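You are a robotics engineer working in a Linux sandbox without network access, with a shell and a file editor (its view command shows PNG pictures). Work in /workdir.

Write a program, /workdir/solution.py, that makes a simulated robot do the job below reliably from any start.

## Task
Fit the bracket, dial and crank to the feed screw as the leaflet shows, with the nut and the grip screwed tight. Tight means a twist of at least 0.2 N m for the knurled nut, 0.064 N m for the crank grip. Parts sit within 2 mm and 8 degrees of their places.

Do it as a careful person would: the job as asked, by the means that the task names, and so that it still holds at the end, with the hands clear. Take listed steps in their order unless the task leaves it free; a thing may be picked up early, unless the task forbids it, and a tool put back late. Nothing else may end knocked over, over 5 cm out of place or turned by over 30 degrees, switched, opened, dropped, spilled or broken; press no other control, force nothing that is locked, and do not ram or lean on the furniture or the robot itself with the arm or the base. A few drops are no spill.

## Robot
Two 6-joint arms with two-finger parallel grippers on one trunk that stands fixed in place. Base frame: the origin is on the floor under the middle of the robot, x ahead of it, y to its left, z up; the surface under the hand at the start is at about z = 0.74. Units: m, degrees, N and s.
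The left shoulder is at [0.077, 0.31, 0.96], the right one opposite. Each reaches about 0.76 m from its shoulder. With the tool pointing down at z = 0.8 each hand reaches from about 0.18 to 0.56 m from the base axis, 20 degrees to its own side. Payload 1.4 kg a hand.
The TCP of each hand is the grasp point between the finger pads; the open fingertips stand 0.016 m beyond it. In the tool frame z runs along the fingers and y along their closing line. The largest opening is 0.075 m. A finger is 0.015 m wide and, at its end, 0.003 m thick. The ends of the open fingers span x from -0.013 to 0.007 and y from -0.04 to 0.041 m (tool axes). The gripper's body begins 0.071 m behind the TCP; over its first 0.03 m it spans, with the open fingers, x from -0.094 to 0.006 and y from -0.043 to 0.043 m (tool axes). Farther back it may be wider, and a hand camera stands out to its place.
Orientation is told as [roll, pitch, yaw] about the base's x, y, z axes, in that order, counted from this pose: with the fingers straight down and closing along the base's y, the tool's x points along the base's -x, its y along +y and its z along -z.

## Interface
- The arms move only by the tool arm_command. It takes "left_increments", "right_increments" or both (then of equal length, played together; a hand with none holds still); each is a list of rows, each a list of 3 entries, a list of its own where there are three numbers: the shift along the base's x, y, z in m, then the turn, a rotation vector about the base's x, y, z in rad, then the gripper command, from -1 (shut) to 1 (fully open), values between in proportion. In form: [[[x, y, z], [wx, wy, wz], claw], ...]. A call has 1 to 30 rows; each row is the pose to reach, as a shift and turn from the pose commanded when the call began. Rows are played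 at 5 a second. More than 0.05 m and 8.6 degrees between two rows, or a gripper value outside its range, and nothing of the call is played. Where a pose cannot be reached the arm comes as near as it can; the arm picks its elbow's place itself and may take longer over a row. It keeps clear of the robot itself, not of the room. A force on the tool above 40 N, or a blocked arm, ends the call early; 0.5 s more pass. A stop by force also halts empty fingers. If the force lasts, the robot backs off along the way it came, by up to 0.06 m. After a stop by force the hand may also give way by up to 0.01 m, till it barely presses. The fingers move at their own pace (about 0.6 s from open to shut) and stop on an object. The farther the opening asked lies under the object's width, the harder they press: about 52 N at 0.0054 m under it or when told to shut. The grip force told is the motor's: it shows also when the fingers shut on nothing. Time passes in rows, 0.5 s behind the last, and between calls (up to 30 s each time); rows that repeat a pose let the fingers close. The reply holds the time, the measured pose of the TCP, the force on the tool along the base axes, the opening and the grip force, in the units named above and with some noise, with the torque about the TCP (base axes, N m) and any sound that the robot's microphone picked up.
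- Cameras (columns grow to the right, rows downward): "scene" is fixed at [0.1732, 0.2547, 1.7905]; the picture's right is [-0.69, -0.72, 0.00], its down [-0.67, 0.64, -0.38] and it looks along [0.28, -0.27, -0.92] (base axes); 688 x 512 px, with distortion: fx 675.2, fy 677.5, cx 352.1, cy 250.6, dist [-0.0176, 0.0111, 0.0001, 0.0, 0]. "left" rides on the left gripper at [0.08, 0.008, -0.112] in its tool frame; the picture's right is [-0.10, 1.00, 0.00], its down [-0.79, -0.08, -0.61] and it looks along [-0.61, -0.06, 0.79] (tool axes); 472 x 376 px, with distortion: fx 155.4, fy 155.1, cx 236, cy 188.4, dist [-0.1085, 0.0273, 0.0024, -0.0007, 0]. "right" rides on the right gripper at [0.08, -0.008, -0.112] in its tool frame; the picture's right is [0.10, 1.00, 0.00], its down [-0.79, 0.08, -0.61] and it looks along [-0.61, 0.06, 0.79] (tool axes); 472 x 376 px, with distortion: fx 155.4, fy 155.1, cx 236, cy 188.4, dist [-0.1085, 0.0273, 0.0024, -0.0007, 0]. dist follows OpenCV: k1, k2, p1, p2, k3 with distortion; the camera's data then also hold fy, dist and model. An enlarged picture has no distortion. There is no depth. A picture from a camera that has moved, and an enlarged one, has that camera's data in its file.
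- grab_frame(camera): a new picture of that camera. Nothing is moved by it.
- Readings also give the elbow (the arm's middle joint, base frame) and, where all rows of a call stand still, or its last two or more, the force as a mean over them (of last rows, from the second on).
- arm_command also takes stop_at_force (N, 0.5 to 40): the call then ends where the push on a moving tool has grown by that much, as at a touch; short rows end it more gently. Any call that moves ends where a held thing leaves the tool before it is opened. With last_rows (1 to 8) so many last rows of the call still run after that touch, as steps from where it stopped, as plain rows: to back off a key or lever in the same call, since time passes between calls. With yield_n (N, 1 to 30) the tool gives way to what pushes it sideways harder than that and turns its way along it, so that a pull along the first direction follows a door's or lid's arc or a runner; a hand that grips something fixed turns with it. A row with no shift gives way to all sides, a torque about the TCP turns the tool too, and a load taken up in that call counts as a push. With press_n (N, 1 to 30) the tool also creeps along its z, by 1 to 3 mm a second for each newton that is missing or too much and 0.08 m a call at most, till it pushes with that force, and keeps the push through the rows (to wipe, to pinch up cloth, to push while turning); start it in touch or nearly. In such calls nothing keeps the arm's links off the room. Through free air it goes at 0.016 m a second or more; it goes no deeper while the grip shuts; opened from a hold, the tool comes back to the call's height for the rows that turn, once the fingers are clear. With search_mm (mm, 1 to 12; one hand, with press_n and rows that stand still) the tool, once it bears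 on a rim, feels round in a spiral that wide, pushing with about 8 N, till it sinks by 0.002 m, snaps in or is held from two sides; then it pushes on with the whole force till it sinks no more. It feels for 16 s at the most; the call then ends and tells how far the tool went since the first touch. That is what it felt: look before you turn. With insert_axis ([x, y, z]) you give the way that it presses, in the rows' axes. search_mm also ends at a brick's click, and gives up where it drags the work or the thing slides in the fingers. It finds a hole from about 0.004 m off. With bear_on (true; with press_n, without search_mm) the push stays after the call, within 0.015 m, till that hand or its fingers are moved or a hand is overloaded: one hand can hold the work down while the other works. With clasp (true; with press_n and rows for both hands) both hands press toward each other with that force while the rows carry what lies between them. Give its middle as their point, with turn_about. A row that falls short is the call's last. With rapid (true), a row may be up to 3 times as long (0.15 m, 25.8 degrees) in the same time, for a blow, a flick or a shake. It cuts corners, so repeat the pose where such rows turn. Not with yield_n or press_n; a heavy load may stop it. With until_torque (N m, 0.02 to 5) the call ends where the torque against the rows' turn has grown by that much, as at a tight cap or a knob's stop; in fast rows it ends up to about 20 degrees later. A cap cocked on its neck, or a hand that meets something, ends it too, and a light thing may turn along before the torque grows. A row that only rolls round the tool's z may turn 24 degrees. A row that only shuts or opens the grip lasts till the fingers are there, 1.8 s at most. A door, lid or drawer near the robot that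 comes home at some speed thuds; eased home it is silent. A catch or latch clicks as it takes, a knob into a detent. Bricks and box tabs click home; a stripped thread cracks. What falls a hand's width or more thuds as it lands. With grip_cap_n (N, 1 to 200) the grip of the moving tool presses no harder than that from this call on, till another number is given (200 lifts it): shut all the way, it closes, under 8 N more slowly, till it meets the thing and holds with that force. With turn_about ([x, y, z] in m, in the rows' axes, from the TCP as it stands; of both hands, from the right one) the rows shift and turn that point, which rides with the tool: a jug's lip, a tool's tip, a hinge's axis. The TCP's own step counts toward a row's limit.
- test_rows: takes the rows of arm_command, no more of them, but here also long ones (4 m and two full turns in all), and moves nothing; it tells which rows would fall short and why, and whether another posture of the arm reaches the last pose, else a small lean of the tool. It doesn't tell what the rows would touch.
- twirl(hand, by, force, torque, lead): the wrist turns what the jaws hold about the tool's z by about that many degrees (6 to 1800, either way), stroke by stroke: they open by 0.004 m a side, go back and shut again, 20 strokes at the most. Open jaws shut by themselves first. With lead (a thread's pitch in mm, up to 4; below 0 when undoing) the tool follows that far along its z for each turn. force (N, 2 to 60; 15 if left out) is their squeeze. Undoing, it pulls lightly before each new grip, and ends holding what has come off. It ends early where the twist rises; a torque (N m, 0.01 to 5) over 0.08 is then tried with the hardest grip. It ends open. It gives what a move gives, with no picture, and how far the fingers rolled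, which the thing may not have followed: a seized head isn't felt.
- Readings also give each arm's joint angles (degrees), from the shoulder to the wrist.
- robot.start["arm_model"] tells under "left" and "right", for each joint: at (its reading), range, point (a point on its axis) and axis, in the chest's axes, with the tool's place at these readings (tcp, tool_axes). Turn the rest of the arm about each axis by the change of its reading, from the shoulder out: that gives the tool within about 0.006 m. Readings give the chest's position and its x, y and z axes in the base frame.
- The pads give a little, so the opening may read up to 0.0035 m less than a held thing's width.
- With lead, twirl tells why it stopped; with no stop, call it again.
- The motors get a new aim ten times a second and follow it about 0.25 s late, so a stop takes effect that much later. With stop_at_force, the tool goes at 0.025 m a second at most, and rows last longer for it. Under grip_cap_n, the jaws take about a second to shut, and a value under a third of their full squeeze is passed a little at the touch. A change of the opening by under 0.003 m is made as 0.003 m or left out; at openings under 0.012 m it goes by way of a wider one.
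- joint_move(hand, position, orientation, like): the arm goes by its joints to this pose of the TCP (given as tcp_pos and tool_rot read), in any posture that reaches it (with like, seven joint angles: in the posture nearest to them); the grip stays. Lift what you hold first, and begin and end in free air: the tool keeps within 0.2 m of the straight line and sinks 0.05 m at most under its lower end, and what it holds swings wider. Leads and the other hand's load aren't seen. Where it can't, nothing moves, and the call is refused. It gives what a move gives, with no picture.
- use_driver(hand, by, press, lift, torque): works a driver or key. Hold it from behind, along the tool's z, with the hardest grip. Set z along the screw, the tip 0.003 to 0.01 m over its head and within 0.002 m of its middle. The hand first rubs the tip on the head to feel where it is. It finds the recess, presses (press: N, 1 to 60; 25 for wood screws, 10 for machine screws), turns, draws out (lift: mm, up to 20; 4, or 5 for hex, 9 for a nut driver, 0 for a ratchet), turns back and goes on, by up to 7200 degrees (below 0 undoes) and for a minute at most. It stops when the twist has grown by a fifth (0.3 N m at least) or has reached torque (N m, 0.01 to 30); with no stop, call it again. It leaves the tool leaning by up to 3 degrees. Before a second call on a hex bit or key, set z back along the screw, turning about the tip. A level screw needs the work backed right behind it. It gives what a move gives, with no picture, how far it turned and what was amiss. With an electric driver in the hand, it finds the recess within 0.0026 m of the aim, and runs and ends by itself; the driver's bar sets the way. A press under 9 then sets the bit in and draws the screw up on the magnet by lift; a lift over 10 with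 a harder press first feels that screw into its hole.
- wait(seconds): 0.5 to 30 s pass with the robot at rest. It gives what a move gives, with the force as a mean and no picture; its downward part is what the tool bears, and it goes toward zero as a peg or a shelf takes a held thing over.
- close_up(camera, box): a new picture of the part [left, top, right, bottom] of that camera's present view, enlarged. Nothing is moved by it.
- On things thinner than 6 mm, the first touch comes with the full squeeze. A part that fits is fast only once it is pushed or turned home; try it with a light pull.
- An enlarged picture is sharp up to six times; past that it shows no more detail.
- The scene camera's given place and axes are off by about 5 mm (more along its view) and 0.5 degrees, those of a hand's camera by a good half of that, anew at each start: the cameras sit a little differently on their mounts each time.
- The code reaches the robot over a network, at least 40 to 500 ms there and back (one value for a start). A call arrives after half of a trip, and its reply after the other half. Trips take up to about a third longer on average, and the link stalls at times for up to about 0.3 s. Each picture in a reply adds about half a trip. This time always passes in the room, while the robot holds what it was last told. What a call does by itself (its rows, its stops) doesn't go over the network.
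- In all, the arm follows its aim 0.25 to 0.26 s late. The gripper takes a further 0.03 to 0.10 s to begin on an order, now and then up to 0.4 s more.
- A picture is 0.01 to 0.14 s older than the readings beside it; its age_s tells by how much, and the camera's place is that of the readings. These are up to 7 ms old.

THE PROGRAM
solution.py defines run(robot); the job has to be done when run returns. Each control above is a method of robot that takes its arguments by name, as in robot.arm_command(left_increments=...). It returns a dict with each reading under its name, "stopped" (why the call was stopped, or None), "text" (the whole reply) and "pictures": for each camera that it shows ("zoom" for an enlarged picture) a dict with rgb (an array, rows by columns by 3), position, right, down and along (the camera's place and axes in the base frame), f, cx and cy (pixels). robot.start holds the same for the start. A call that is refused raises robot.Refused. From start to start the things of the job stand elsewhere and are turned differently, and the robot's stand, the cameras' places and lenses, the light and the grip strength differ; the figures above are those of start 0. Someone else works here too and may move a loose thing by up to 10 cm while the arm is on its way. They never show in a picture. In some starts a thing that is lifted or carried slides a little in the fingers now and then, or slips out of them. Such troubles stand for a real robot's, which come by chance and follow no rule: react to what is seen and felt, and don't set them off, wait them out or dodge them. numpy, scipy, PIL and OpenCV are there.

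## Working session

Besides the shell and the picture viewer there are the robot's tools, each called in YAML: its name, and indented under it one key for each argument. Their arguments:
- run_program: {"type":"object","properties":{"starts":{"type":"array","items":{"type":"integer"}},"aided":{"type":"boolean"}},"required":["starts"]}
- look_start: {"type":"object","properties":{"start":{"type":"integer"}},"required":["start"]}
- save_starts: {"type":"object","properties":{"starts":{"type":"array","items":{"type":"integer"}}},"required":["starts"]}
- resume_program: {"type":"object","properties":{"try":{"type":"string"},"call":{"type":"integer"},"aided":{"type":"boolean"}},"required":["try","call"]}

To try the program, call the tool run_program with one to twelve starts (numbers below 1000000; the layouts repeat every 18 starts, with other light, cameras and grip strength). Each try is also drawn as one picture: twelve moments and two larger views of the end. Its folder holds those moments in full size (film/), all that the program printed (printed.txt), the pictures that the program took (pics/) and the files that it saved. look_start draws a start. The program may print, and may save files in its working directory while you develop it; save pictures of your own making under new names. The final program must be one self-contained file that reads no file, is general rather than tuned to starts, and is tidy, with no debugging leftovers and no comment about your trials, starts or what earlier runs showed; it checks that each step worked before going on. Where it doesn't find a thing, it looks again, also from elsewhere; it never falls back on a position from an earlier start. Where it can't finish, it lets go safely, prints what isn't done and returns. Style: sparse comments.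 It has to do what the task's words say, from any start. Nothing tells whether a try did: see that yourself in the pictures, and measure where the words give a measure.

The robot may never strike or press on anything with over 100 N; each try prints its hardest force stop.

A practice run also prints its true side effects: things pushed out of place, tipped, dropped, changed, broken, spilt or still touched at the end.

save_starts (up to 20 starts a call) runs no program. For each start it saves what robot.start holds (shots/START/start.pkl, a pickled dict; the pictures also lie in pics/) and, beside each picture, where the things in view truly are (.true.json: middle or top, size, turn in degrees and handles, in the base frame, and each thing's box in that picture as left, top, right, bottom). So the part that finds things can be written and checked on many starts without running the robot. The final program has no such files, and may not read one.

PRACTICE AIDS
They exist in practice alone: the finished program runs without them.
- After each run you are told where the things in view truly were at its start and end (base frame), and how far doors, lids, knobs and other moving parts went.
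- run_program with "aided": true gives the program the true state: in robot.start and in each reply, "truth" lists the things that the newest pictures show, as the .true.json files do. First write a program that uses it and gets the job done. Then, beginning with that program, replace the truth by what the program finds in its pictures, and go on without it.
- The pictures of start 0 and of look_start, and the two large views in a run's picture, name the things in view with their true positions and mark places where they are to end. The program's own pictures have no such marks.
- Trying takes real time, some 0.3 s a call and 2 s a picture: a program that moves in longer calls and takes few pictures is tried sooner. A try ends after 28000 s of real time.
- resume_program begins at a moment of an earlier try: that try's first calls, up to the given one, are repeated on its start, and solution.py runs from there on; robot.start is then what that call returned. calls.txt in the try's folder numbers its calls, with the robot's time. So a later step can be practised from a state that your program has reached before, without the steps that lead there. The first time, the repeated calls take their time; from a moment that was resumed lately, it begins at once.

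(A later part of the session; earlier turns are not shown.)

```bash
cd /workdir && cat src/b_kin.py src/c_parts.py src/d_arm.py
```

```text
class Chain:
    """An arm's joints: turret, shoulder, elbow, wrist pitch, wrist yaw and roll."""

    JOINTS = [0, 1, 3, 4, 5, 6]

    def __init__(self, start, side):
        model = start["arm_model"][side]
        chest = frame(start["chest position"], square(np.transpose(start["chest axes"])))
        self.at = np.radians(model["at"])[self.JOINTS]
        self.low, self.high = np.radians(model["range"])[self.JOINTS].T
        self.points = apply(chest, model["point"])[self.JOINTS]
        self.axes = unit(np.array(model["axis"])[self.JOINTS] @ chest[:3, :3].T)
        self.tool = chest @ frame(model["tcp"], square(np.transpose(model["tool_axes"])))
        self.root = self.points[0]

    @cached_property
    def table(self):
        """Postures to start solving from, and a tree to find the nearest."""
        q = np.random.default_rng(0).uniform(np.maximum(self.low, [-1.9, -9, 0.6, -9, 0.25, -9]),
                                             np.minimum(self.high, [1.9, 9, 9, 9, 2.9, 9]), (20000, 6))
        T, _, joints = self.forward(q)
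        ahead = ((joints[:, 3] - self.root) * (joints[:, 1] - self.root))[:, :2].sum(1) > 0
        return q[ahead], cKDTree(self.marks(T[ahead]))

    @staticmethod
    def marks(T):
        return np.c_[T[:, :3, 3] - 0.17 * T[:, :3, 2], 0.1 * T[:, :3, 1], 0.15 * T[:, :3, 2]]

    def forward(self, q):
        """Tool poses, Jacobians and the joints' places for rows of joint angles."""
        R, t = np.tile(np.eye(3), (len(q), 1, 1)), np.zeros((len(q), 3))
        points, axes = [], []
        for point, axis, angle in zip(self.points, self.axes, (q - self.at).T):
            points.append(R @ point + t)
            axes.append(R @ axis)
            R = R @ rot(angle[:, None] * axis)
            t = points[-1] - R @ point
        T = np.tile(np.eye(4), (len(q), 1, 1))
        T[:, :3, :3], T[:, :3, 3] = R @ self.tool[:3, :3], R @ self.tool[:3, 3] + t
        points, axes = np.stack(points, 1), np.stack(axes, 1)
        J = np.concatenate([np.cross(axes, T[:, None, :3, 3] - points), axes], 2)
        return T, J.transpose(0, 2, 1), points

    def solve(self, poses):
        """Joint angles for the poses, and how many degrees each stays inside the joints' ranges."""
        poses = np.reshape(poses, (-1, 4, 4))
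        postures, tree = self.table
        q = postures[tree.query(self.marks(poses))[1]]
        size, todo = np.zeros(len(q)), np.arange(len(q))
        for _ in range(16):
            T, J, _ = self.forward(q[todo])
            goal = poses[todo]
            miss = np.c_[goal[:, :3, 3] - T[:, :3, 3], rotvec(goal[:, :3, :3] @ T[:, :3, :3].transpose(0, 2, 1))]
            size[todo] = np.linalg.norm(miss * [1, 1, 1, 0.2, 0.2, 0.2], axis=1)
            Jt = J.transpose(0, 2, 1)
            step = (Jt @ np.linalg.solve(J @ Jt + 1e-6 * np.eye(6), miss[..., None]))[..., 0]
            q[todo] += step / np.maximum(1, np.abs(step).max(1) / 0.4)[:, None]
            q[:, 2] = np.maximum(q[:, 2], np.radians(STRAIGHT_ELBOW + 3))
            todo = todo[size[todo] > 1e-6]
            if not len(todo):
                break
        room = np.minimum(q - self.low, self.high - q)
        room[:, 2] = np.minimum(room[:, 2], 4.5 * (1 - np.cos((q[:, 2] - np.radians(STRAIGHT_ELBOW)) / 2)))
        return np.clip(q, self.low, self.high), np.where(size < 1e-4, np.degrees(room.min(1)), -1 - size / 0.003)

    def balls(self, q, opening):
        """Balls (x, y, z, radius) that fill hand and forearm, for rows of joint angles."""
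        T, _, joints = self.forward(q)
        hand = hand_balls(opening)
        elbow, wrist, knuckle = joints[:, 2:3], joints[:, 3:4], joints[:, 4:5]
        P = np.concatenate([hand[:, :3] @ T[:, :3, :3].transpose(0, 2, 1) + T[:, None, :3, 3], knuckle,
                            elbow + (wrist - elbow) * np.linspace(0, 1, 6)[:, None]], 1)
        return np.dstack([P, np.tile(np.r_[hand[:, 3], [0.045] * 7], (len(q), 1))])


def hull_of(*circles):
    a = np.arange(40) * np.pi / 20
    points = np.concatenate([np.c_[x + r * np.cos(a), r * np.sin(a)] for x, r in circles])
    return points[ConvexHull(points).vertices]


def washer(radius, height, bore, edge):
    return Shape().lathe([(bore, 0), (radius - edge, 0), (radius, edge), (radius, height - edge),
                          (radius - edge, height), (bore, height), (bore, 0)])


def bracket():
    s = Shape(2).lathe([(0, 8), (22, 8), (22, 19.3), (21.3, 20), (13.7, 20), (13.7, 16)], solid=False)
    s.lathe([(14.7, 16), (6.35, 16), (6.35, 0)]).prism(hull_of((0, 23), (30.2, 8.9), (-30.2, 8.9)), 0, 8)
    for x in (30.2, -30.2):
        s.lathe([(4.4, 8), (3.4, 8), (3.4, 0)], at=(x, 0))
    return s.block([(*p, z) for p in hull_of((0, 22)) for z in (8, 16)])


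def crank():
    s = Shape().prism(hull_of((-13.4, 12.3), (44, 9.05)), 0, 12).box(-4.6, 4.6, -4.6, 4.6, 0, 12, hole=True)
    return s.lathe([(4.5, 12), (3.5, 12), (3.5, 0)], at=(THROW / MM, 0))


def board():
    s = Shape(6).box(-175, 105, -360, 360, -15, 0, foot=False)
    s.step = 2
    for sy in (1, -1):
        s.box(-26.4, 26.4, *sorted((sy * 22.4, sy * 32.4)), 0, 22)
        for sx in (1, -1):
            s.box(*sorted((sx * 16.4, sx * 26.4)), *sorted((sy * 6, sy * 22.4)), 0, 22)
    return s


def screw():
    s = Shape(2).box(-16, 16, -22, 22, 0, 26)
    s.step = 1
    s.lathe([(0, 26), (7.8, 26), (7.8, 86), (13, 86), (13, 92), (6, 92), (6, 149.6), (4.2, 150.6)])
    s.box(-4.15, 4.15, -4.15, 4.15, 150.6, 163).step = 0.6
    return s.lathe([(0, 163), (3.8, 163), (3.8, 178.3), (3.05, 181), (0, 181)])


@lru_cache(None)
def hand(opening):
    """What a hand hides, for an opening in mm."""
    s = Shape()
    for side in (1, -1):
        s.block([(x, side * (opening / 2 + y), z) for x, y, z in
                 [(8, -1, 16.5), (-6, -1, 16.5), (8, 3.5, 16.5), (-6, 3.5, 16.5),
                  (8, -1, -34), (-55, -1, -34), (8, 18, -34), (-55, 10, -34)]])
        s.block([(x, side * (opening / 2 + y), z) for x, y, z in
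                 [(8, -1, -34), (-55, -1, -34), (8, 18, -34), (-55, 10, -34)]
                 + [(x, y, z) for x in (9, -96) for y in (-1, 28) for z in (-46, -62)]])
    s.block([(x, y, z) for x in (10, -97) for y in (-50, 50) for z in (-55, -88)])
    return s.block([(x, y, z) for x in (-13, -80) for y in (-34, 34) for z in (-88, -240)])


@lru_cache(None)
def fingertips(opening):
    """The fingers' outline as their own camera sees it."""
    s = Shape(1)
    for side in (1, -1):
        points = [(x, side * (opening / 2 + y), z) for x, y, z in
                  [(7, 13.45, -28), (7, 6.94, -12.41), (7, 2.29, 13.5), (7, 1.79, 14.4), (7, 1.15, 14.4), (5, 0, 16),
                   (-4.77, 0, 16), (-15.19, 0, 5), (-25.29, 0, -10), (-32.07, 0, -25)]]
            s.line(a, b, UP, -UP)
    return s


@lru_cache(None)
def hand_balls(opening):
    """Balls (x, y, z, radius with some room) that fill a hand."""
    balls = [(-45, 0, z, 38) for z in (-100, -130, -165, -200)] + [(87, 0, -119, 21)]
    balls += [(x, 0, -118, 10) for x in (0, 20, 40, 60)]
    balls += [(x, y, -71, 18) for x in (-4, -30, -56, -82) for y in (-34, -11, 11, 34)]
    for side in (1, -1):
        balls += [(x, side * (opening / 2 + y), z, r) for x, y, z, r in
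                  [(4.5, 2, 13.5, 2.5), (-3, 2, 13, 3), (3, 3, 4, 5), (-9, 2, 4, 5), (1, 5, -8, 8), (-17, 3, -8, 8),
                   (0, 8, -23, 10), (-28, 4, -23, 10), (-2, 15, -44, 14), (-40, 14, -44, 14), (-78, 14, -52, 16)]]
    return np.array(balls) * MM


@dataclass(frozen=True, eq=False)
class Kind:
    """A sort of part. Lengths in mm, from the middle of its foot."""
    name: str
    shape: Shape
    height: float
    width: float            # between the fingers
    hold: float             # how high the fingers' lowest corner goes
    bulk: tuple             # upright cylinders that hold it: x, radius, top
    face: tuple             # inner and outer radius of its top
    colour: tuple           # red and blue over green, and brightness: logs, against the board's
    period: float = 0       # the turn after which it looks the same; 0 where it is round


THROW = 44.3 * MM
BOARD, SCREW = board(), screw()
RACE = Kind("thrust race", washer(13, 9, 6.6, 0.5), 9, 26, 3, ((0, 13, 9),), (7, 12), (-0.08, 0.26, -0.07))
BRACKET = Kind("bracket", bracket(), 20, 44, 10, ((0, 23, 20), (27, 13, 8), (-27, 13, 8)), (15, 21), (-0.1, 0.13, 0.14), 180)
HUB = Kind("hub", Shape().lathe([(6.35, 0), (19, 0), (19, 3.1), (18.2, 3.9), (11, 3.9), (11, 25), (10, 26), (6.35, 26),
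                                 (6.35, 0)]), 26, 22, 9, ((0, 19, 4), (0, 11, 26)), (7, 10), (0.08, -0.28, -0.45))
DIAL = Kind("dial", washer(25.1, 18, 11.6, 1), 18, 50.4, 4, ((0, 25.2, 18),), (13, 24), (-0.08, 0.26, -0.07))
FIBRE = Kind("fibre washer", washer(17.1, 4, 11.5, 0.65), 4, 34.2, -2.2, ((0, 17, 4),), (12, 16.5), (0.48, 0.05, -0.52))
CRANK = Kind("crank", crank(), 12, 22, -2.5, ((-13, 12.3, 12), (6, 12, 12), (25, 11, 12), (44, 9, 12)), (6, 11),
             (-0.06, 0.26, -0.11), 360)
WASHER = Kind("black washer", washer(11, 4, 4.3, 0.7), 4, 22, -2.2, ((0, 11, 4),), (5, 10), (-0.04, 0.17, -0.9))
NUT = Kind("nut", Shape(1.2).lathe([(4.2, 0), (6.9, 0), (7.2, 0.3), (7.2, 3), (12, 3), (13.1, 4.1), (13.1, 13.9), (12, 15),
                                    (4.7, 15), (4.7, 0)], hidden=(2,)), 15, 26, 4, ((0, 13.2, 15),), (5.5, 12), (0.08, -0.33, -0.33))
GRIP = Kind("grip", Shape(1).lathe([(0, 1.5), (2.1, 1.5), (2.7, 2.5), (2.7, 10.7), (6, 10.7), (6, 15), (7.6, 21.3), (8.5, 36),
                                    (8.9, 48.6), (7.3, 54), (5.4, 56.5), (0, 58)], hidden=(2, 6, 7, 8, 9)),
            58, 17.6, 30, ((0, 9, 58),), (0, 7), (-0.02, 0.11, -1.03))
KINDS = [RACE, BRACKET, HUB, DIAL, FIBRE, CRANK, WASHER, NUT, GRIP]
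STEPS = [(RACE, 92), (BRACKET, 101), (RACE, 117), (HUB, 126), (DIAL, 130), (FIBRE, 148), (CRANK, 152), (WASHER, 164),
         (NUT, 168), (GRIP, 154)]
RACKED = {RACE, FIBRE, CRANK, WASHER, GRIP}
LEADS = {NUT: 1.25 * MM, GRIP: 1.0 * MM}
# The tilts, other than upright, at which a part can lie.
RESTS = {NUT: (180, 90), GRIP: (88,), HUB: (110,), RACE: (90,), DIAL: (90,)}
BOARD_TOP = 0.755
FINGER_CORNER = np.array([6.3, 0, 15.4]) * MM
PAD = np.array([1, 0, 10]) * MM


def lowest(kind, pose):
    return apply(pose, kind.shape.edges[:, 0])[:, 2].min()


def resting(kind, point, yaw, tilt):
    """A part on the floor at that point, its top tilted toward the heading yaw."""
    R = rot_z(yaw) @ rot([0, np.radians(tilt), 0])
    return frame(point - np.r_[R[:2, 2] * kind.height * MM / 2, lowest(kind, frame(R=R))], R)


class Trouble(Exception):
    """A step didn't work."""


class Lost(Trouble):
    """A part isn't where it was thought to be."""


class Arm:
    """One arm. Poses are true ones: what the camera shows of the readings' error is learnt and taken out."""

    # Each joint's greatest lag, and the shares of a new step and of the old lag that go into the next.
    SLACK = np.radians([0.56, 0.5, 1.46, 0.89, 0.67, 0.65])
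    TAKE_UP = np.array([0.18, 0.49, 0.18, 0.93, 0.79, 0.91])
    LINGER = np.array([0.74, 0.62, 0.44, 0.87, 0.79, 0.89])

    def __init__(self, robot, side):
        self.robot, self.side = robot, side
        self.sign = 1 if side == "left" else -1
        self.chain = Chain(robot.start, side)
        self.fixes, self.weights = [], None
        self.claw = 1.0
        self.load = self.held = None    # the part between the fingers, and its pose in the tool's frame
        self.taken = None               # the tool's pose when it closed on that part
        self.take(robot.start)
        self.command, self.bias = self.read, np.zeros(6)
        self.lens = View(robot.start["pictures"][side])
        self.camera = self.mount = inv(self.read) @ self.lens.read

    def take(self, reply):
        def get(key):
            return reply[f"{self.side}_{key}"]
        self.read = frame(get("tcp_pos"), Rotation.from_euler("xyz", get("tool_rot"), degrees=True).as_matrix() @ TOOL_DOWN)
        self.q = np.radians(get("joint angles"))[Chain.JOINTS]
        self.width = get("grip_width")
        self.force, self.moment = np.array(get("force")), np.array(get("moment"))
        return reply

    def _causes(self, q):
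        """How each source of error (joint zeros, sag, play, mounting) moves the tool, per standard deviation."""
        T, J, _ = self.chain.forward(q)
        R, eye = T[:, :3, :3], np.tile(np.eye(3), (len(q), 1, 1))
        weight = -(J[:, 2] + np.cross(J[:, 3:], (R @ [-0.02, 0, -0.11])[..., None], axis=1)[:, 2])
        lever = np.cross(eye, (T[:, :3, 3] - self.chain.root)[:, None]).transpose(0, 2, 1)
        return np.concatenate([J * np.radians([0.3, 0.3, 0.5, 2.5, 1.5, 2.0]),
                               J * (weight * np.radians([0, 0.5, 1.5, 4, 3, 0]))[:, None],
                               J[..., 4:] * (np.tanh(weight[:, 4:] / 0.01) * np.radians([0.2, 0.8]))[:, None],
                               np.concatenate([eye * 0.008, eye * 0], 1),
                               np.concatenate([R * 0.002, R * 0], 1),
                               np.concatenate([lever, eye], 1) * np.radians(0.5)], 2)

    def _kernel(self, qa, ta, qb, tb):
        K = np.einsum("aik,bjk->aibj", self._causes(qa), self._causes(qb))
        near = np.exp(-0.5 * (((qa[:, None] - qb) / 0.5) ** 2).sum(2))
        recent = np.exp(-np.abs(ta[:, None] - tb) / 3)
        K += np.einsum("ab,ij->aibj", near * (1 + recent), np.diag([0.6 * MM] * 3 + [0.003] * 3) ** 2)
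        return K.reshape(6 * len(qa), 6 * len(qb))

    def learn(self, true, cov):
        self.fixes = [*self.fixes[-45:], (self.q, gap(true, self.read), cov)]
        self._weigh()

    def _weigh(self):
        q, errors, covs = (np.array(a) for a in zip(*self.fixes))
        age = np.arange(len(q))[::-1]
        self.weights = q, age, np.linalg.inv(self._kernel(q, age, q, age) + block_diag(*covs)), errors.ravel()

    def remount(self, mount):
        """Takes on a better place of the camera on the hand, and what follows from it for the earlier fixes."""
        change, self.mount = self.mount @ inv(mount), mount
        tools = self.chain.forward(np.array([f[0] for f in self.fixes]))[0]
        self.fixes = [(q, error + gap(T @ change, T), cov) for (q, error, cov), T in zip(self.fixes, tools)]
        self._weigh()

    def error(self, q):
        if not self.fixes:
            return np.zeros((len(q), 6))
        known, age, inverse, errors = self.weights
        return (self._kernel(q, np.zeros(len(q)), known, age) @ (inverse @ errors)).reshape(-1, 6)

    def doubt(self):
        """Covariance of the present pose."""
        q, now = self.q[None], np.array([-1])
        cov = self._kernel(q, now, q, now)
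        if self.fixes:
            K = self._kernel(q, now, *self.weights[:2])
            cov = cov - K @ self.weights[2] @ K.T
        return cov

    @property
    def pose(self):
        return nudge(self.read, self.error(self.q[None])[0])

    def readings(self, poses):
        """What the arm has to read to be truly at these poses."""
        reads = poses
        for _ in range(2):
            reads = [nudge(T, -d) for T, d in zip(poses, self.error(self.chain.solve(reads)[0]))]
        return reads

    def room(self, poses):
        """Degrees to spare in the joints at these poses; below 0 where they are out of reach."""
        q, room = self.chain.solve(poses)
        near = np.flatnonzero(room > -12)
        if len(near):
            room[near] = self.chain.solve([nudge(poses[i], -d) for i, d in zip(near, self.error(q[near]))])[1]
        return room

    def above(self, pose, rise):
        """A pose raised, and drawn toward the shoulder where the arm can't reach straight up."""
        back = unit((self.chain.root - pose[:3, 3]) * [1, 1, 0])
        poses = [nudge(pose, np.r_[(UP + back * b) * rise, 0, 0, 0]) for b in (0, 0.1, 0.2, 0.35)]
        return poses[np.argmax(np.minimum(self.room(poses), 0.5))]

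    @property
    def opening(self):
        return round(self.width / MM)

    def balls(self, poses=None):
        q = self.q[None] if poses is None else self.chain.solve(poses)[0]
        return self.chain.balls(q, self.opening)

    def play(self, reads, hold=0, first=None, **options):
        """Commands these readings in turn. first: an opening that the fingers take before the hand moves."""
        reads = [*reads, *reads[-1:] * hold]
        if first is not None:
            self.claw = float(np.clip(2 * first / 0.075 - 1, -1, 1))
            reads.insert(0, self.command)
        for i in range(0, len(reads), 30):
            steps = [gap(T, self.command) for T in reads[i:i + 30]]
            rows = [[d[:3].tolist(), d[3:].tolist(), self.claw] for d in steps]
            reply = self.take(self.robot.arm_command(**{self.side + "_increments": rows}, **options))
            stopped = reply["stopped"] or next((str(v) for k, v in reply.items() if "out of reach" in k), None)
            self.command = reads[i:i + 30][-1]
            if stopped or hold > 1 and i + 30 >= len(reads) and norm(gap(self.command, self.read)[:3]) > 0.009:
                self.command = self.read
            self.check_load()
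            if stopped:
                return stopped
        return None

    def steer(self, want):
        """One short move to a reading. The big joints make up for the lag that friction will leave in all."""
        sent, now, ideal = self.chain.solve([self.command, self.read, nudge(want, self.bias)])[0]
        J = self.chain.forward(now[None])[1][0]
        J = J[:3] + np.cross(J[3:].T, self.read[:3, :3] @ (self.held[:3, 3] if self.load else np.zeros(3))).T

        def lag(q):
            return self.SLACK * np.tanh((self.TAKE_UP * (q - sent) + self.LINGER * (sent - now)) / self.SLACK)

        q = ideal.copy()
        for _ in range(5):
            q[:3] += np.linalg.solve(J[:, :3].T @ J[:, :3] + 1e-5 * np.eye(3), J[:, :3].T @ J @ (ideal - q + lag(q)))
        stopped = self.play(list(self.chain.forward(q[None])[0]), hold=1)
        self.bias[:3] += np.clip(0.3 * gap(want, self.read)[:3], -0.6 * MM, 0.6 * MM)
        return stopped

    def check_load(self):
        part = self.load
        if part:
            part.pose = self.pose @ self.held
            if self.width < 0.4 * part.kind.width * MM:
                self.load = None
                raise Lost(f"the {part.kind.name} has left the fingers")

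    def follow(self, poses, speed=0.03, turn=0.11, **options):
        """Goes through the poses, easing in and out."""
        path, self.bias = [self.command, *self.readings(poses)], np.r_[UP * 0.8 * MM, 0, 0, 0]
        steps = [gap(b, a) for a, b in zip(path, path[1:])]
        shifts, turns = np.linalg.norm(np.reshape(steps, (-1, 2, 3)), axis=2).T
        ends = np.cumsum(np.maximum(shifts / speed, turns / turn) + 1e-6)
        n = int(np.ceil(ends[-1])) + (3 if ends[-1] > 1.5 else 0)
        pace = np.minimum(np.minimum(np.arange(n) + 1, n - np.arange(n)), 3)
        reads = []
        for s in np.cumsum(pace) / pace.sum() * ends[-1]:
            i = min(np.searchsorted(ends, s), len(steps) - 1)
            begin = ends[i - 1] if i else 0
            reads.append(nudge(path[i], steps[i] * (s - begin) / (ends[i] - begin)))
        return self.play(reads, **options)

    def jaws(self, opening, **options):
        return self.play([self.command], first=opening, **options)

    def picture(self, box=None):
        if box is None:
            view = View(self.robot.grab_frame(camera=self.side)["pictures"][self.side])
        else:
            view = View(self.robot.close_up(camera=self.side, box=[int(b) for b in box])["pictures"]["zoom"])
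        self.read = view.read @ inv(self.camera)
        view.T = self.pose @ self.mount
        return view

    def zoom(self, points):
        """An enlarged picture that takes in the points."""
        self.lens.T = self.pose @ self.mount
        uv = self.lens.project(points)
        size = self.lens.size
        half = size * np.clip((np.ptp(uv, axis=0) / size).max(), 1 / 6, 0.9) / 2
        mid = np.clip((uv.min(0) + uv.max(0)) / 2, half, size - half)
        return self.picture(np.r_[mid - half, mid + half].round())
```

```bash
cd /workdir && cat src/e_scan.py src/f_bench.py
```

```text
def tints(rgb):
    r, g, b = np.moveaxis(np.log(rgb + 8), -1, 0)
    return np.stack([r - g, b - g, g], -1)


def likeness(rgb, tint, kind):
    return np.exp(-0.5 * (((tints(rgb) - tint - kind.colour) / [0.1, 0.12, 0.3]) ** 2).sum(-1))


def flatten(view, base, xs, ys, z):
    """The picture laid on a level grid of the frame `base`, and where it shows that plane."""
    P = apply(base, np.stack(np.broadcast_arrays(xs[None], ys[:, None], z), -1))
    coarse = P[::4, ::4]
    seen = view.clear(coarse.reshape(-1, 3)).reshape(coarse.shape[:2])
    seen = cv2.resize(seen.astype(np.float32), P.shape[1::-1])
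    return view.sample(view.project(P)), seen


def board_tint(view, base):
    img, seen = flatten(view, base, np.arange(-0.17, 0.1, 0.005), np.arange(-0.35, 0.35, 0.005), 0)
    return np.median(tints(img[seen > 0.9]), axis=0) if (seen > 0.9).sum() > 50 else None


def peaks(score, count, apart):
    score = score.copy()
    for _ in range(count):
        y, x = np.unravel_index(score.argmax(), score.shape)
        yield score[y, x], x, y
        cv2.circle(score, (int(x), int(y)), int(apart), -9.0, -1)


def scan(view, base, kind, count=4, step=1.25 * MM):
    """The likeliest places for a part on and round the board, as (score, pose)."""
    x0, y0, _ = apply(inv(base), view.eye)
    xs, ys = np.arange(x0 - 0.12, x0 + 0.42, step), np.arange(y0 - 0.3, y0 + 0.3, step)
    top = (kind.height + 3) * MM
    img, seen = flatten(view, base, xs, ys, top)
    tint = board_tint(view, base)
    if tint is None:
        return []
    alike = likeness(img, tint, kind).astype(np.float32) * seen
    span = np.hypot(*np.mgrid[-20:21, -20:21]) * step / MM
    face = ((span >= kind.face[0]) & (span <= kind.face[1])).astype(np.float32)
    colour = cv2.filter2D(alike, -1, face / face.sum())
    field = edge_field(img, 0.7) * seen[..., None]
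    P, tangent, _ = kind.shape.contour(UP)
    upper = P[:, 2] > (kind.height - (7 if kind is GRIP else 1.2)) * MM
    turns = np.arange(0, 360, 6) if kind is CRANK else [0]
    edges = np.array([correlate(field, *stencil(P[upper] @ rot_z(turn)[:2].T / step + 0.5,
                                                np.cross(tangent[upper], UP) @ rot_z(turn)[:2].T),
                                np.zeros(2, int), np.array([len(xs), len(ys)]) - 1) for turn in turns])
    score = (edges.max(0) + 0.1) * (colour + 0.15)
    return [(s, base @ frame([xs[x], ys[y], 3 * MM], rot_z(turns[edges[:, y, x].argmax()])))
            for s, x, y in peaks(score, count, 15 * MM / step)]


def guess_board(views, step=0.008):
    """Where a board-sized patch of light wood stands out most."""
    xs, ys = np.arange(0, 1.0, step), np.arange(-0.8, 0.8, step)
    total = 0
    for view in views:
        img, seen = flatten(view, np.eye(4), xs, ys, BOARD_TOP)
        red, blue, light = np.moveaxis(tints(img), -1, 0)
        wood = np.clip(light - 4.4, 0, 0.8) * (red - blue > 0.22) * (red > 0)
        total = total + (wood - 0.3) * seen
    grid = np.stack(np.meshgrid(*[np.arange(-60, 61) * step] * 2), -1)
    found = []
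    for yaw in range(-30, 31, 5):
        x, y = np.moveaxis(grid @ rot_z(yaw)[:2, :2], -1, 0)
        out = np.maximum(np.abs(x + 0.035) - 0.14, np.abs(y) - 0.36)
        score = cv2.filter2D(total, -1, (out < 0) * 2.0 - (out < 0.04), borderType=cv2.BORDER_CONSTANT)
        best, i, j = next(peaks(score, 1, 1))
        found.append((best, frame([xs[i], ys[j], BOARD_TOP], rot_z(yaw))))
    return max(found, key=lambda f: f[0])[1]


@dataclass(eq=False)
class Part:
    kind: Kind
    seat: float             # height of its foot over the board once fitted
    pose: np.ndarray = None
    home: np.ndarray = None     # where it was last picked up
    fitted: bool = False

    @property
    def body(self):
        return self.kind.shape, self.pose

    @property
    def middle(self):
        return apply(self.pose, UP * self.kind.height * MM / 2)

    def corners(self, margin):
        P = apply(self.pose, self.kind.shape.edges[::7, 0])
        return np.concatenate([P + d * margin for d in np.r_[np.eye(3), -np.eye(3)]])


def entry(part):
    """The height over the board at which a part's foot meets what it goes on."""
    return 0.164 if part.kind is GRIP else 0.181


def spread(shift, z, tilt, turn):
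    return np.array([shift * MM, shift * MM, z * MM, *np.radians([tilt, tilt, turn])])


class Bench:
    """What is known of the board and the parts, and the looking and moving that keep it up to date."""

    # Middle, half sides, corner radius, foot and top of what stands fixed, in mm from the screw's foot.
    HOLDERS = np.array([(0, -270, 14, 14, 0, 0, 14), (0, -145, 20, 4, 0, 0, 7), (0, -185, 20, 4, 0, 0, 7),
                        (-115, 110, 0, 0, 9, 0, 16), (-115, 170, 0, 0, 9, 0, 16), (-105, 250, 0, 0, 11, 0, 10),
                        (-5, 250, 0, 0, 6, 0, 12),                        (-115, -110, 0, 0, 13, 0, 11), (-115, -175, 0, 0, 7, 0, 11), (-115, -240, 0, 0, 4, 0, 10)]) * MM
    FIXTURES = np.r_[HOLDERS, np.array([(0, 0, 900, 900, 0, -900, -15), (-35, 0, 140, 360, 0, -900, 0),
                                        (0, 0, 27, 33, 0, 0, 26), (230, 0, 95, 300, 0, -900, 260)]) * MM]
    SPINDLE = np.array([(0, 0, 0, 0, 13, 0, 92), (0, 0, 0, 0, 7, 0, 181)]) * MM
    TRUNK = np.array([(0, 0, 185, 395, 0, 815, 872), (60, 300, 0, 0, 55, 860, 1000), (60, -300, 0, 0, 55, 860, 1000)]) * MM

    def __init__(self, robot):
        self.robot = robot
        self.arms = [Arm(robot, "left"), Arm(robot, "right")]
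        self.base = None
        self.tint = {}
        self.parts = [Part(kind, seat * MM) for kind, seat in STEPS]

    @property
    def crank(self):
        return next(p for p in self.parts if p.kind is CRANK)

    def other(self, arm):
        return self.arms[arm is self.arms[0]]

    def seat(self, part, yaw=0):
        at = apply(self.base, UP * part.seat)
        if part.kind is GRIP:
            at[:2] = apply(self.crank.pose, [THROW, 0, 0])[:2]
        return frame(at, self.base[:3, :3] @ rot_z(yaw))

    def threaded(self, part):
        """Whether a part is on the screw, or in the crank's hole, however far down."""
        off = gap(part.pose, self.seat(part))
        return norm(off[:2]) < 0.006 and -0.006 < off[2] < entry(part) - part.seat - 0.002 and tilt_of(part.pose) < 30

    # Seeing

    def landmarks(self):
        return [(BOARD, self.base), (SCREW, self.base)]

    def bodies(self, but=None):
        return [p.body for p in self.parts if p.pose is not None and p is not but]

    def dress(self, view, arm=None):
        if arm:
            view.T = arm.pose @ arm.mount
        view.covers = [(hand(a.opening), a.pose) for a in self.arms]
        return view

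    def match_board(self, view, pivot, doubt, base):
        """The move that lays the board on the picture, its covariance and support."""
        marks, rest = [(BOARD, base), (SCREW, base)], self.bodies()
        starts = [np.eye(4)]
        if np.trace(doubt[3:, 3:]) > 0.014 ** 2:
            starts += seek(view, marks, pivot, doubt, rest, 2)
        found = []
        for start in starts:
            move, cov, support = fit([view], [(s, start @ T) for s, T in marks], pivot, 9 * doubt,
                                     [(s, start @ T) for s, T in rest], 9, spread(1.5, 1.5, 0.4, 0.4), 0.7)
            found.append((move @ start, 3 * cov + np.diag(spread(0.15, 0.15, 0.04, 0.04) ** 2), support))
        return max(found, key=lambda f: f[2])

    def look(self, arm):
        """A picture whose board shows where the hand truly is."""
        view = self.dress(arm.picture())
        pose = arm.pose
        for wider in (0, 1):
            doubt = arm.doubt() + wider * np.diag(spread(4, 4, 1.2, 1.2) ** 2)
            move, cov, support = self.match_board(view, pose[:3, 3], doubt, self.base)
            note("look", arm.side, support, gap(inv(move) @ pose, pose), view=view, bodies=[(s, move @ T) for s, T in self.landmarks()])
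            if support > 0.45:
                arm.learn(inv(move) @ pose, cov)
                break
        return self.dress(view, arm)

    def find_board(self):
        for x, y, pitch in [(0.34, 0.2, 10), (0.36, 0.14, 25), (0.3, 0.3, 0)]:
            for arm in self.arms:
                arm.follow([raised(arm.pose, max(0, 1.03 - arm.pose[2, 3])),
                            frame([x, y * arm.sign, 1.04], hand_axes(-10 * arm.sign, pitch))], hold=2)
            views = [self.dress(arm.picture()) for arm in self.arms]
            guess = guess_board(views)
            found = [self.match_board(v, a.read[:3, 3], a.doubt() + np.diag(spread(12, 0, 0, 2) ** 2), guess)
                     for a, v in zip(self.arms, views)]
            note("board", guess[:2, 3], [f[2] for f in found])
            if min(f[2] for f in found) < 0.5:
                continue
            tools = [inv(move @ guess) @ arm.read for arm, (move, _, _) in zip(self.arms, found)]
            read, local = (np.array([complex(*T[:2, 3]) for T in poses]) for poses in ([a.read for a in self.arms], tools))
            turn = np.angle((read[0] - read[1]) / (local[0] - local[1]))
            at = (read - local * np.exp(1j * turn)).mean()
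            self.base = frame([at.real, at.imag, BOARD_TOP], rot(UP * turn))
            for arm, tool, (_, cov, _) in zip(self.arms, tools, found):
                arm.learn(self.base @ tool, cov)
            return
        raise Trouble("the board with the feed screw wasn't found")

    def calibrate(self, arm):
        """Finds how the camera sits on the hand, from the fingertips against the board."""
        shape = fingertips(arm.opening)
        for x, y in [(-0.09, 0.2), (-0.12, 0.14), (-0.06, 0.26)]:
            self.travel(arm, self.stance(arm, x, y * arm.sign, 0.12))
            self.look(arm)
            tips = [shape.edges[shape.edges[:, 0, 1] * side > 0, 0] for side in (1, -1)]
            views = [arm.zoom(apply(arm.pose, P[P[:, 2] > -0.005])) for P in tips]
            for v in views:
                v.T = arm.camera
            T, support = locate(views, shape, [np.eye(4)], 0.009, spread(2.5, 3.5, 0.25, 0.25))
            note("mount", arm.side, support, gap(T, np.eye(4)), view=views[0], bodies=[(shape, T)])
            if support > 0.6:
                arm.remount(inv(T) @ arm.camera)
                return
        raise Trouble(f"the {arm.side} fingertips weren't seen")

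    def stance(self, arm, x, y, z):
        """The steepest pose for looking down from about this place over the board."""
        at = apply(self.base, [x, y, z])
        inward = unit((arm.chain.root - at) * [1, 1, 0])
        poses = [frame(at + inward * back, hand_axes(0, pitch))
                 for back in np.arange(0, 0.3, 0.03) for pitch in (5, 15)]
        return poses[np.argmax(arm.room(poses) > 4)]

    def off_board(self, point):
        """How far outside the board's edge a point lies, and the way out."""
        x, y, _ = apply(inv(self.base), point)
        far, way = max([(-0.175 - x, (-1, 0)), (x - 0.105, (1, 0)), (y - 0.36, (0, 1)), (-0.36 - y, (0, -1))])
        return far, self.base[:3, :2] @ way

    def measure(self, view, part, reach, turns=(0,), tilt=0):
        """A loose part's pose from an enlarged picture: on one of the floors, or leaning on the board's edge."""
        kind, others = part.kind, self.landmarks() + self.bodies(part)
        middle, ray = UP * kind.height * MM / 2, part.middle - view.eye
        turn, radius = 8 if kind.period or 0 < tilt < 180 else 0, kind.width / 2 * MM
        yaw = bearing(part.pose[:2, 2]) if 0 < tilt < 180 else yaw_of(part.pose) if kind.period else 0

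        def along(z, lean=None):
            poses = [resting(kind, UP * (BOARD_TOP + z * MM), yaw + t, tilt) for t in turns]
            mid = apply(poses[0], middle)
            at = view.eye + ray * (mid[2] - view.eye[2]) / ray[2]
            return [nudge(T, np.r_[at - mid, np.zeros(3) if lean is None else lean], mid) for T in poses]

        found = []
        for z in (-15, 0) if tilt else (-15, 0, 5.5 if kind is GRIP else 7):
            guesses = along(z)
            far = self.off_board(apply(guesses[0], middle))[0]
            if far > 0 if z < 0 else far < 0.006:
                T, support = locate([view], kind.shape, guesses, reach, spread(8, 0.3, 2 if turn and tilt else 0.2, turn), others)
                spots = apply(inv(self.base) @ T, [(x * MM, 0, 0) for x, _, _ in kind.bulk]) * [1, 1, 0]
                aside = self.distances(spots, self.HOLDERS).min()
                if tilt or (aside < 0.004) == (z > 0):
                    found.append((T, support))
                if not tilt and z == 0 and aside < radius and support < 0.8:
                    T, support = locate([view], kind.shape, along(3.5), reach, spread(3, 3, 6, turn), others)
                    found.append((T, support - 0.08))
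        far, way = self.off_board(part.middle)
        if tilt in (0, 180) and -0.012 < far < 2 * radius + 0.01 and way[0] < 0.5:
            for lean in (np.arange(12, 40, 12) if reach > 0.012 else [None]):
                guesses = along(-5, np.cross(UP, way) * np.radians(lean)) if lean else [part.pose]
                T, support = locate([view], kind.shape, guesses, reach, spread(3, 3, 8, turn), others)
                found.append((T, support - 0.05))
        T, support = max(found, key=lambda f: f[1], default=(part.pose, 0))
        note("measure", kind.name, tilt, [f[1] for f in found], apply(inv(self.base), T[:3, 3]), tilt_of(T), yaw_of(T), view=view, bodies=[(kind.shape, T)])
        return T, support

    def identify(self, view, part, lying):
        """The pose and support of a part that may lie any way round."""
        kind = part.kind
        turns = np.arange(0, kind.period, 15 if kind is BRACKET else 180) if kind.period else [0]
        found = [self.measure(view, part, 0.018, turns)]
        for tilt in RESTS.get(kind, ()):
            if tilt == 180:
                found.append(self.measure(view, part, 0.018, tilt=tilt))
            elif lying and found[0][1] < 0.8:
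                found.append(self.measure(view, part, 0.018, np.arange(0, 360, 15), tilt))
        return max(found, key=lambda f: f[1])

    def spot(self, arm, lying=False):
        """Looks for the parts whose places aren't known, from where the arm is."""
        view = self.look(arm)
        missing = {p.kind for p in self.parts if p.pose is None}
        hints = [(score * (0.6 if kind in (GRIP, CRANK) else 1), kind, T) for kind in KINDS if kind in missing
                 for score, T in scan(view, self.base, kind) if score > (0.15 if lying else 0.27)]
        for score, kind, T in sorted(hints, key=lambda h: -h[0]):
            part = next((p for p in self.parts if p.kind is kind and p.pose is None), None)
            ray = apply(T, UP * kind.height * MM) - view.eye
            floor = view.eye + ray * (BOARD_TOP + MM - view.eye[2]) / ray[2]
            x = apply(inv(self.base), T[:3, 3])[0]
            if part is None or not -0.3 < x < 0.135 or not view.clear(floor[None], self.landmarks() + self.bodies())[0]:
                continue
            part.pose = T
            zoom = self.dress(arm.zoom(part.corners(0.02)))
            part.pose, support = self.identify(zoom, part, lying)
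            a = np.arange(24) * np.pi / 12
            face = np.c_[np.cos(a), np.sin(a), 0 * a] * np.mean(kind.face) * MM + UP * kind.height * MM
            if tilt_of(part.pose) > 45:
                face = (face - UP * kind.height * MM / 2) * [1, 1, 0] + UP * kind.height * MM / 2
            colour = likeness(view.sample(view.project(apply(part.pose, face))), board_tint(view, self.base), kind).mean()
            note("spot", kind.name, score, support, colour, tilt_of(part.pose))
            astray = kind in RACKED and (tilt_of(part.pose) > 5 or part.pose[2, 3] < BOARD_TOP + 0.003)
            if support < 0.66 or colour < 0.1 or astray and not lying:
                part.pose = None

    def survey(self, wanted, near=None):
        """Looks from one place after another till the wanted parts are found; first round the point `near`."""
        places = [(arm, x, y * arm.sign, z)
                  for x, y, z in [(-0.11, 0.2, 0.19), (-0.13, 0.06, 0.24), (-0.05, 0.33, 0.17), (-0.2, 0.2, 0.19),
                                  (-0.02, 0.16, 0.15), (-0.15, 0.42, 0.19)] for arm in self.arms]
        if near is not None:
            x, y, _ = apply(inv(self.base), near)
            places.sort(key=lambda p: np.hypot(p[1] + 0.04 - x, p[2] - y))
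            places.insert(0, (self.arms[int(near[1] < 0)], x - 0.04, y, 0.17 if abs(y) > 0.12 else 0.24))
        for arm, *place in places:
            if all(p.pose is not None for p in wanted):
                return
            self.park(self.other(arm))
            self.travel(arm, self.stance(arm, *place))
            self.spot(arm, near is not None)

    # Keeping clear

    def obstacles(self, but=()):
        back, rows = inv(self.base), []
        for p in self.parts:
            if p.pose is None or p in but:
                continue
            T = back @ p.pose
            if tilt_of(T) < 45:
                rows += [(*apply(T, [x * MM, 0, 0])[:2], 0, 0, r * MM, T[2, 3],
                          apply(T, [x * MM, 0, top * MM])[2] + r * MM * norm(T[2, :2])) for x, r, top in p.kind.bulk]
            else:
                P, mid = apply(back, p.corners(0)), apply(back, p.middle)[:2]
                rows.append((*mid, 0, 0, np.linalg.norm(P[:, :2] - mid, axis=1).max(), P[:, 2].min(), P[:, 2].max()))
        rows += [(*apply(back, [x, y, 0])[:2], a, b, r, z0 - BOARD_TOP, z1 - BOARD_TOP)
                 for x, y, a, b, r, z0, z1 in self.TRUNK]
        return np.r_[rows, self.FIXTURES]

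    @staticmethod
    def distances(P, blocks):
        x, y, z = (P[..., i, None] for i in range(3))
        cx, cy, a, b, r, z0, z1 = blocks.T
        side = np.hypot(np.maximum(np.abs(x - cx) - a, 0), np.maximum(np.abs(y - cy) - b, 0)) - r
        over = np.maximum(z - z1, z0 - z)
        return (np.hypot(np.maximum(side, 0), np.maximum(over, 0)) + np.minimum(np.maximum(side, over), 0)).min(-1)

    def clearance(self, poses, balls, blocks):
        T = inv(self.base) @ np.array(poses)
        P = balls[:, :3] @ T[:, :3, :3].transpose(0, 2, 1) + T[:, None, :3, 3]
        return (self.distances(P, blocks) - balls[:, 3]).min(1)

    @staticmethod
    def apart(moving, standing):
        """The gap between each row of one arm's balls and all of the other's."""
        standing = standing.reshape(-1, 4)
        flat = moving.reshape(-1, 4)
        gaps = cdist(flat[:, :3], standing[:, :3]) - standing[:, 3] - flat[:, 3:]
        return gaps.reshape(len(moving), -1).min(1)

    def route(self, arm, goal):
        """The clearest way to a pose: its poses, and how far each keeps from the things around."""
        start, balls, other, load = arm.pose, hand_balls(arm.opening), self.other(arm).balls(), arm.load
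        if load:
            points = apply(arm.held, load.kind.shape.edges[::9, 0])
            balls = np.r_[balls, np.c_[points, np.full(len(points), 0.003)]]
        blocks = np.r_[self.obstacles([load]), self.SPINDLE]

        def room(q):
            clear = self.clearance(arm.chain.forward(q)[0], balls, blocks)
            return clear, np.minimum(clear, self.apart(arm.chain.balls(q, arm.opening), other) - 0.04)

        ends = room(arm.chain.solve([start, goal])[0])[1]
        found = []
        for back, high in [(None, 0), *((b, h) for b in (0, 0.05, 0.11) for h in (0.88, 0.94, 1.0, 1.05))]:
            vias = [] if back is None else [
                nudge(T, np.r_[unit(arm.chain.root - T[:3, 3])[:2] * back, max(0, high - T[2, 3]), 0, 0, 0])
                for T in (start, goal)]
            q, spare = arm.chain.solve([start, *vias, goal])
            if vias and spare[1:-1].min() < min(3, spare[0], spare[-1]) - 0.5:
                continue
            q = np.concatenate([np.linspace(a, b, int(np.abs(b - a).max() / 0.05) + 2)[1:] for a, b in zip(q, q[1:])])
            path = arm.chain.forward(q)[0]
            way = np.cumsum(np.linalg.norm(np.diff(np.r_[[start], path][:, :3, 3], axis=0), axis=1))
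            wanted = np.minimum(0.025, np.minimum(ends[0] + 0.3 * way, ends[1] + 0.3 * (way[-1] - way)))
            clear, free = room(q)
            lack = max(0, (wanted - free).max() - 0.002)
            found.append((lack + 0.005 * way[-1], [*path[:-1], goal], clear))
            if lack == 0:
                break
        return min(found, key=lambda f: f[0])[1:]

    def travel(self, arm, goal, polite=False):
        """Takes the hand to a pose, slowly where it passes close. The other hand makes room, unless polite."""
        other = self.other(arm)
        if arm.room([goal])[0] < -5:
            raise Trouble(f"the {arm.side} arm can't reach where it has to go")
        for _ in range(3):
            if norm(gap(goal, arm.pose) * [1, 1, 1, 0.1, 0.1, 0.1]) < 0.008:
                return
            path, clear = self.route(arm, goal)
            if not polite and self.apart(arm.balls(path), other.balls()).min() < 0.075:
                self.park(other)
                path, clear = self.route(arm, goal)
            note("travel", arm.side, goal[:3, 3], clear[[0, clear.argmin(), -1]])
            if clear.min() < min(clear[0], 0) - 0.002:
                raise Trouble(f"the {arm.side} arm has no clear way")
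            pace = np.clip(0.25 + clear / 0.05, 0.3, 1)
            stopped = arm.follow(path, 0.03 * pace, 0.11 * pace, hold=2)
            if not stopped or norm(gap(goal, arm.pose)[:3]) < 0.012:
                return
            if "other arm" not in stopped or polite:
                break
            self.park(other)
        raise Trouble(f"the {arm.side} arm was stopped on its way: {stopped}")

    def park(self, arm):
        self.travel(arm, frame([0.29, 0.43 * arm.sign, 1.03], hand_axes(10 * arm.sign, 15)), polite=True)
```

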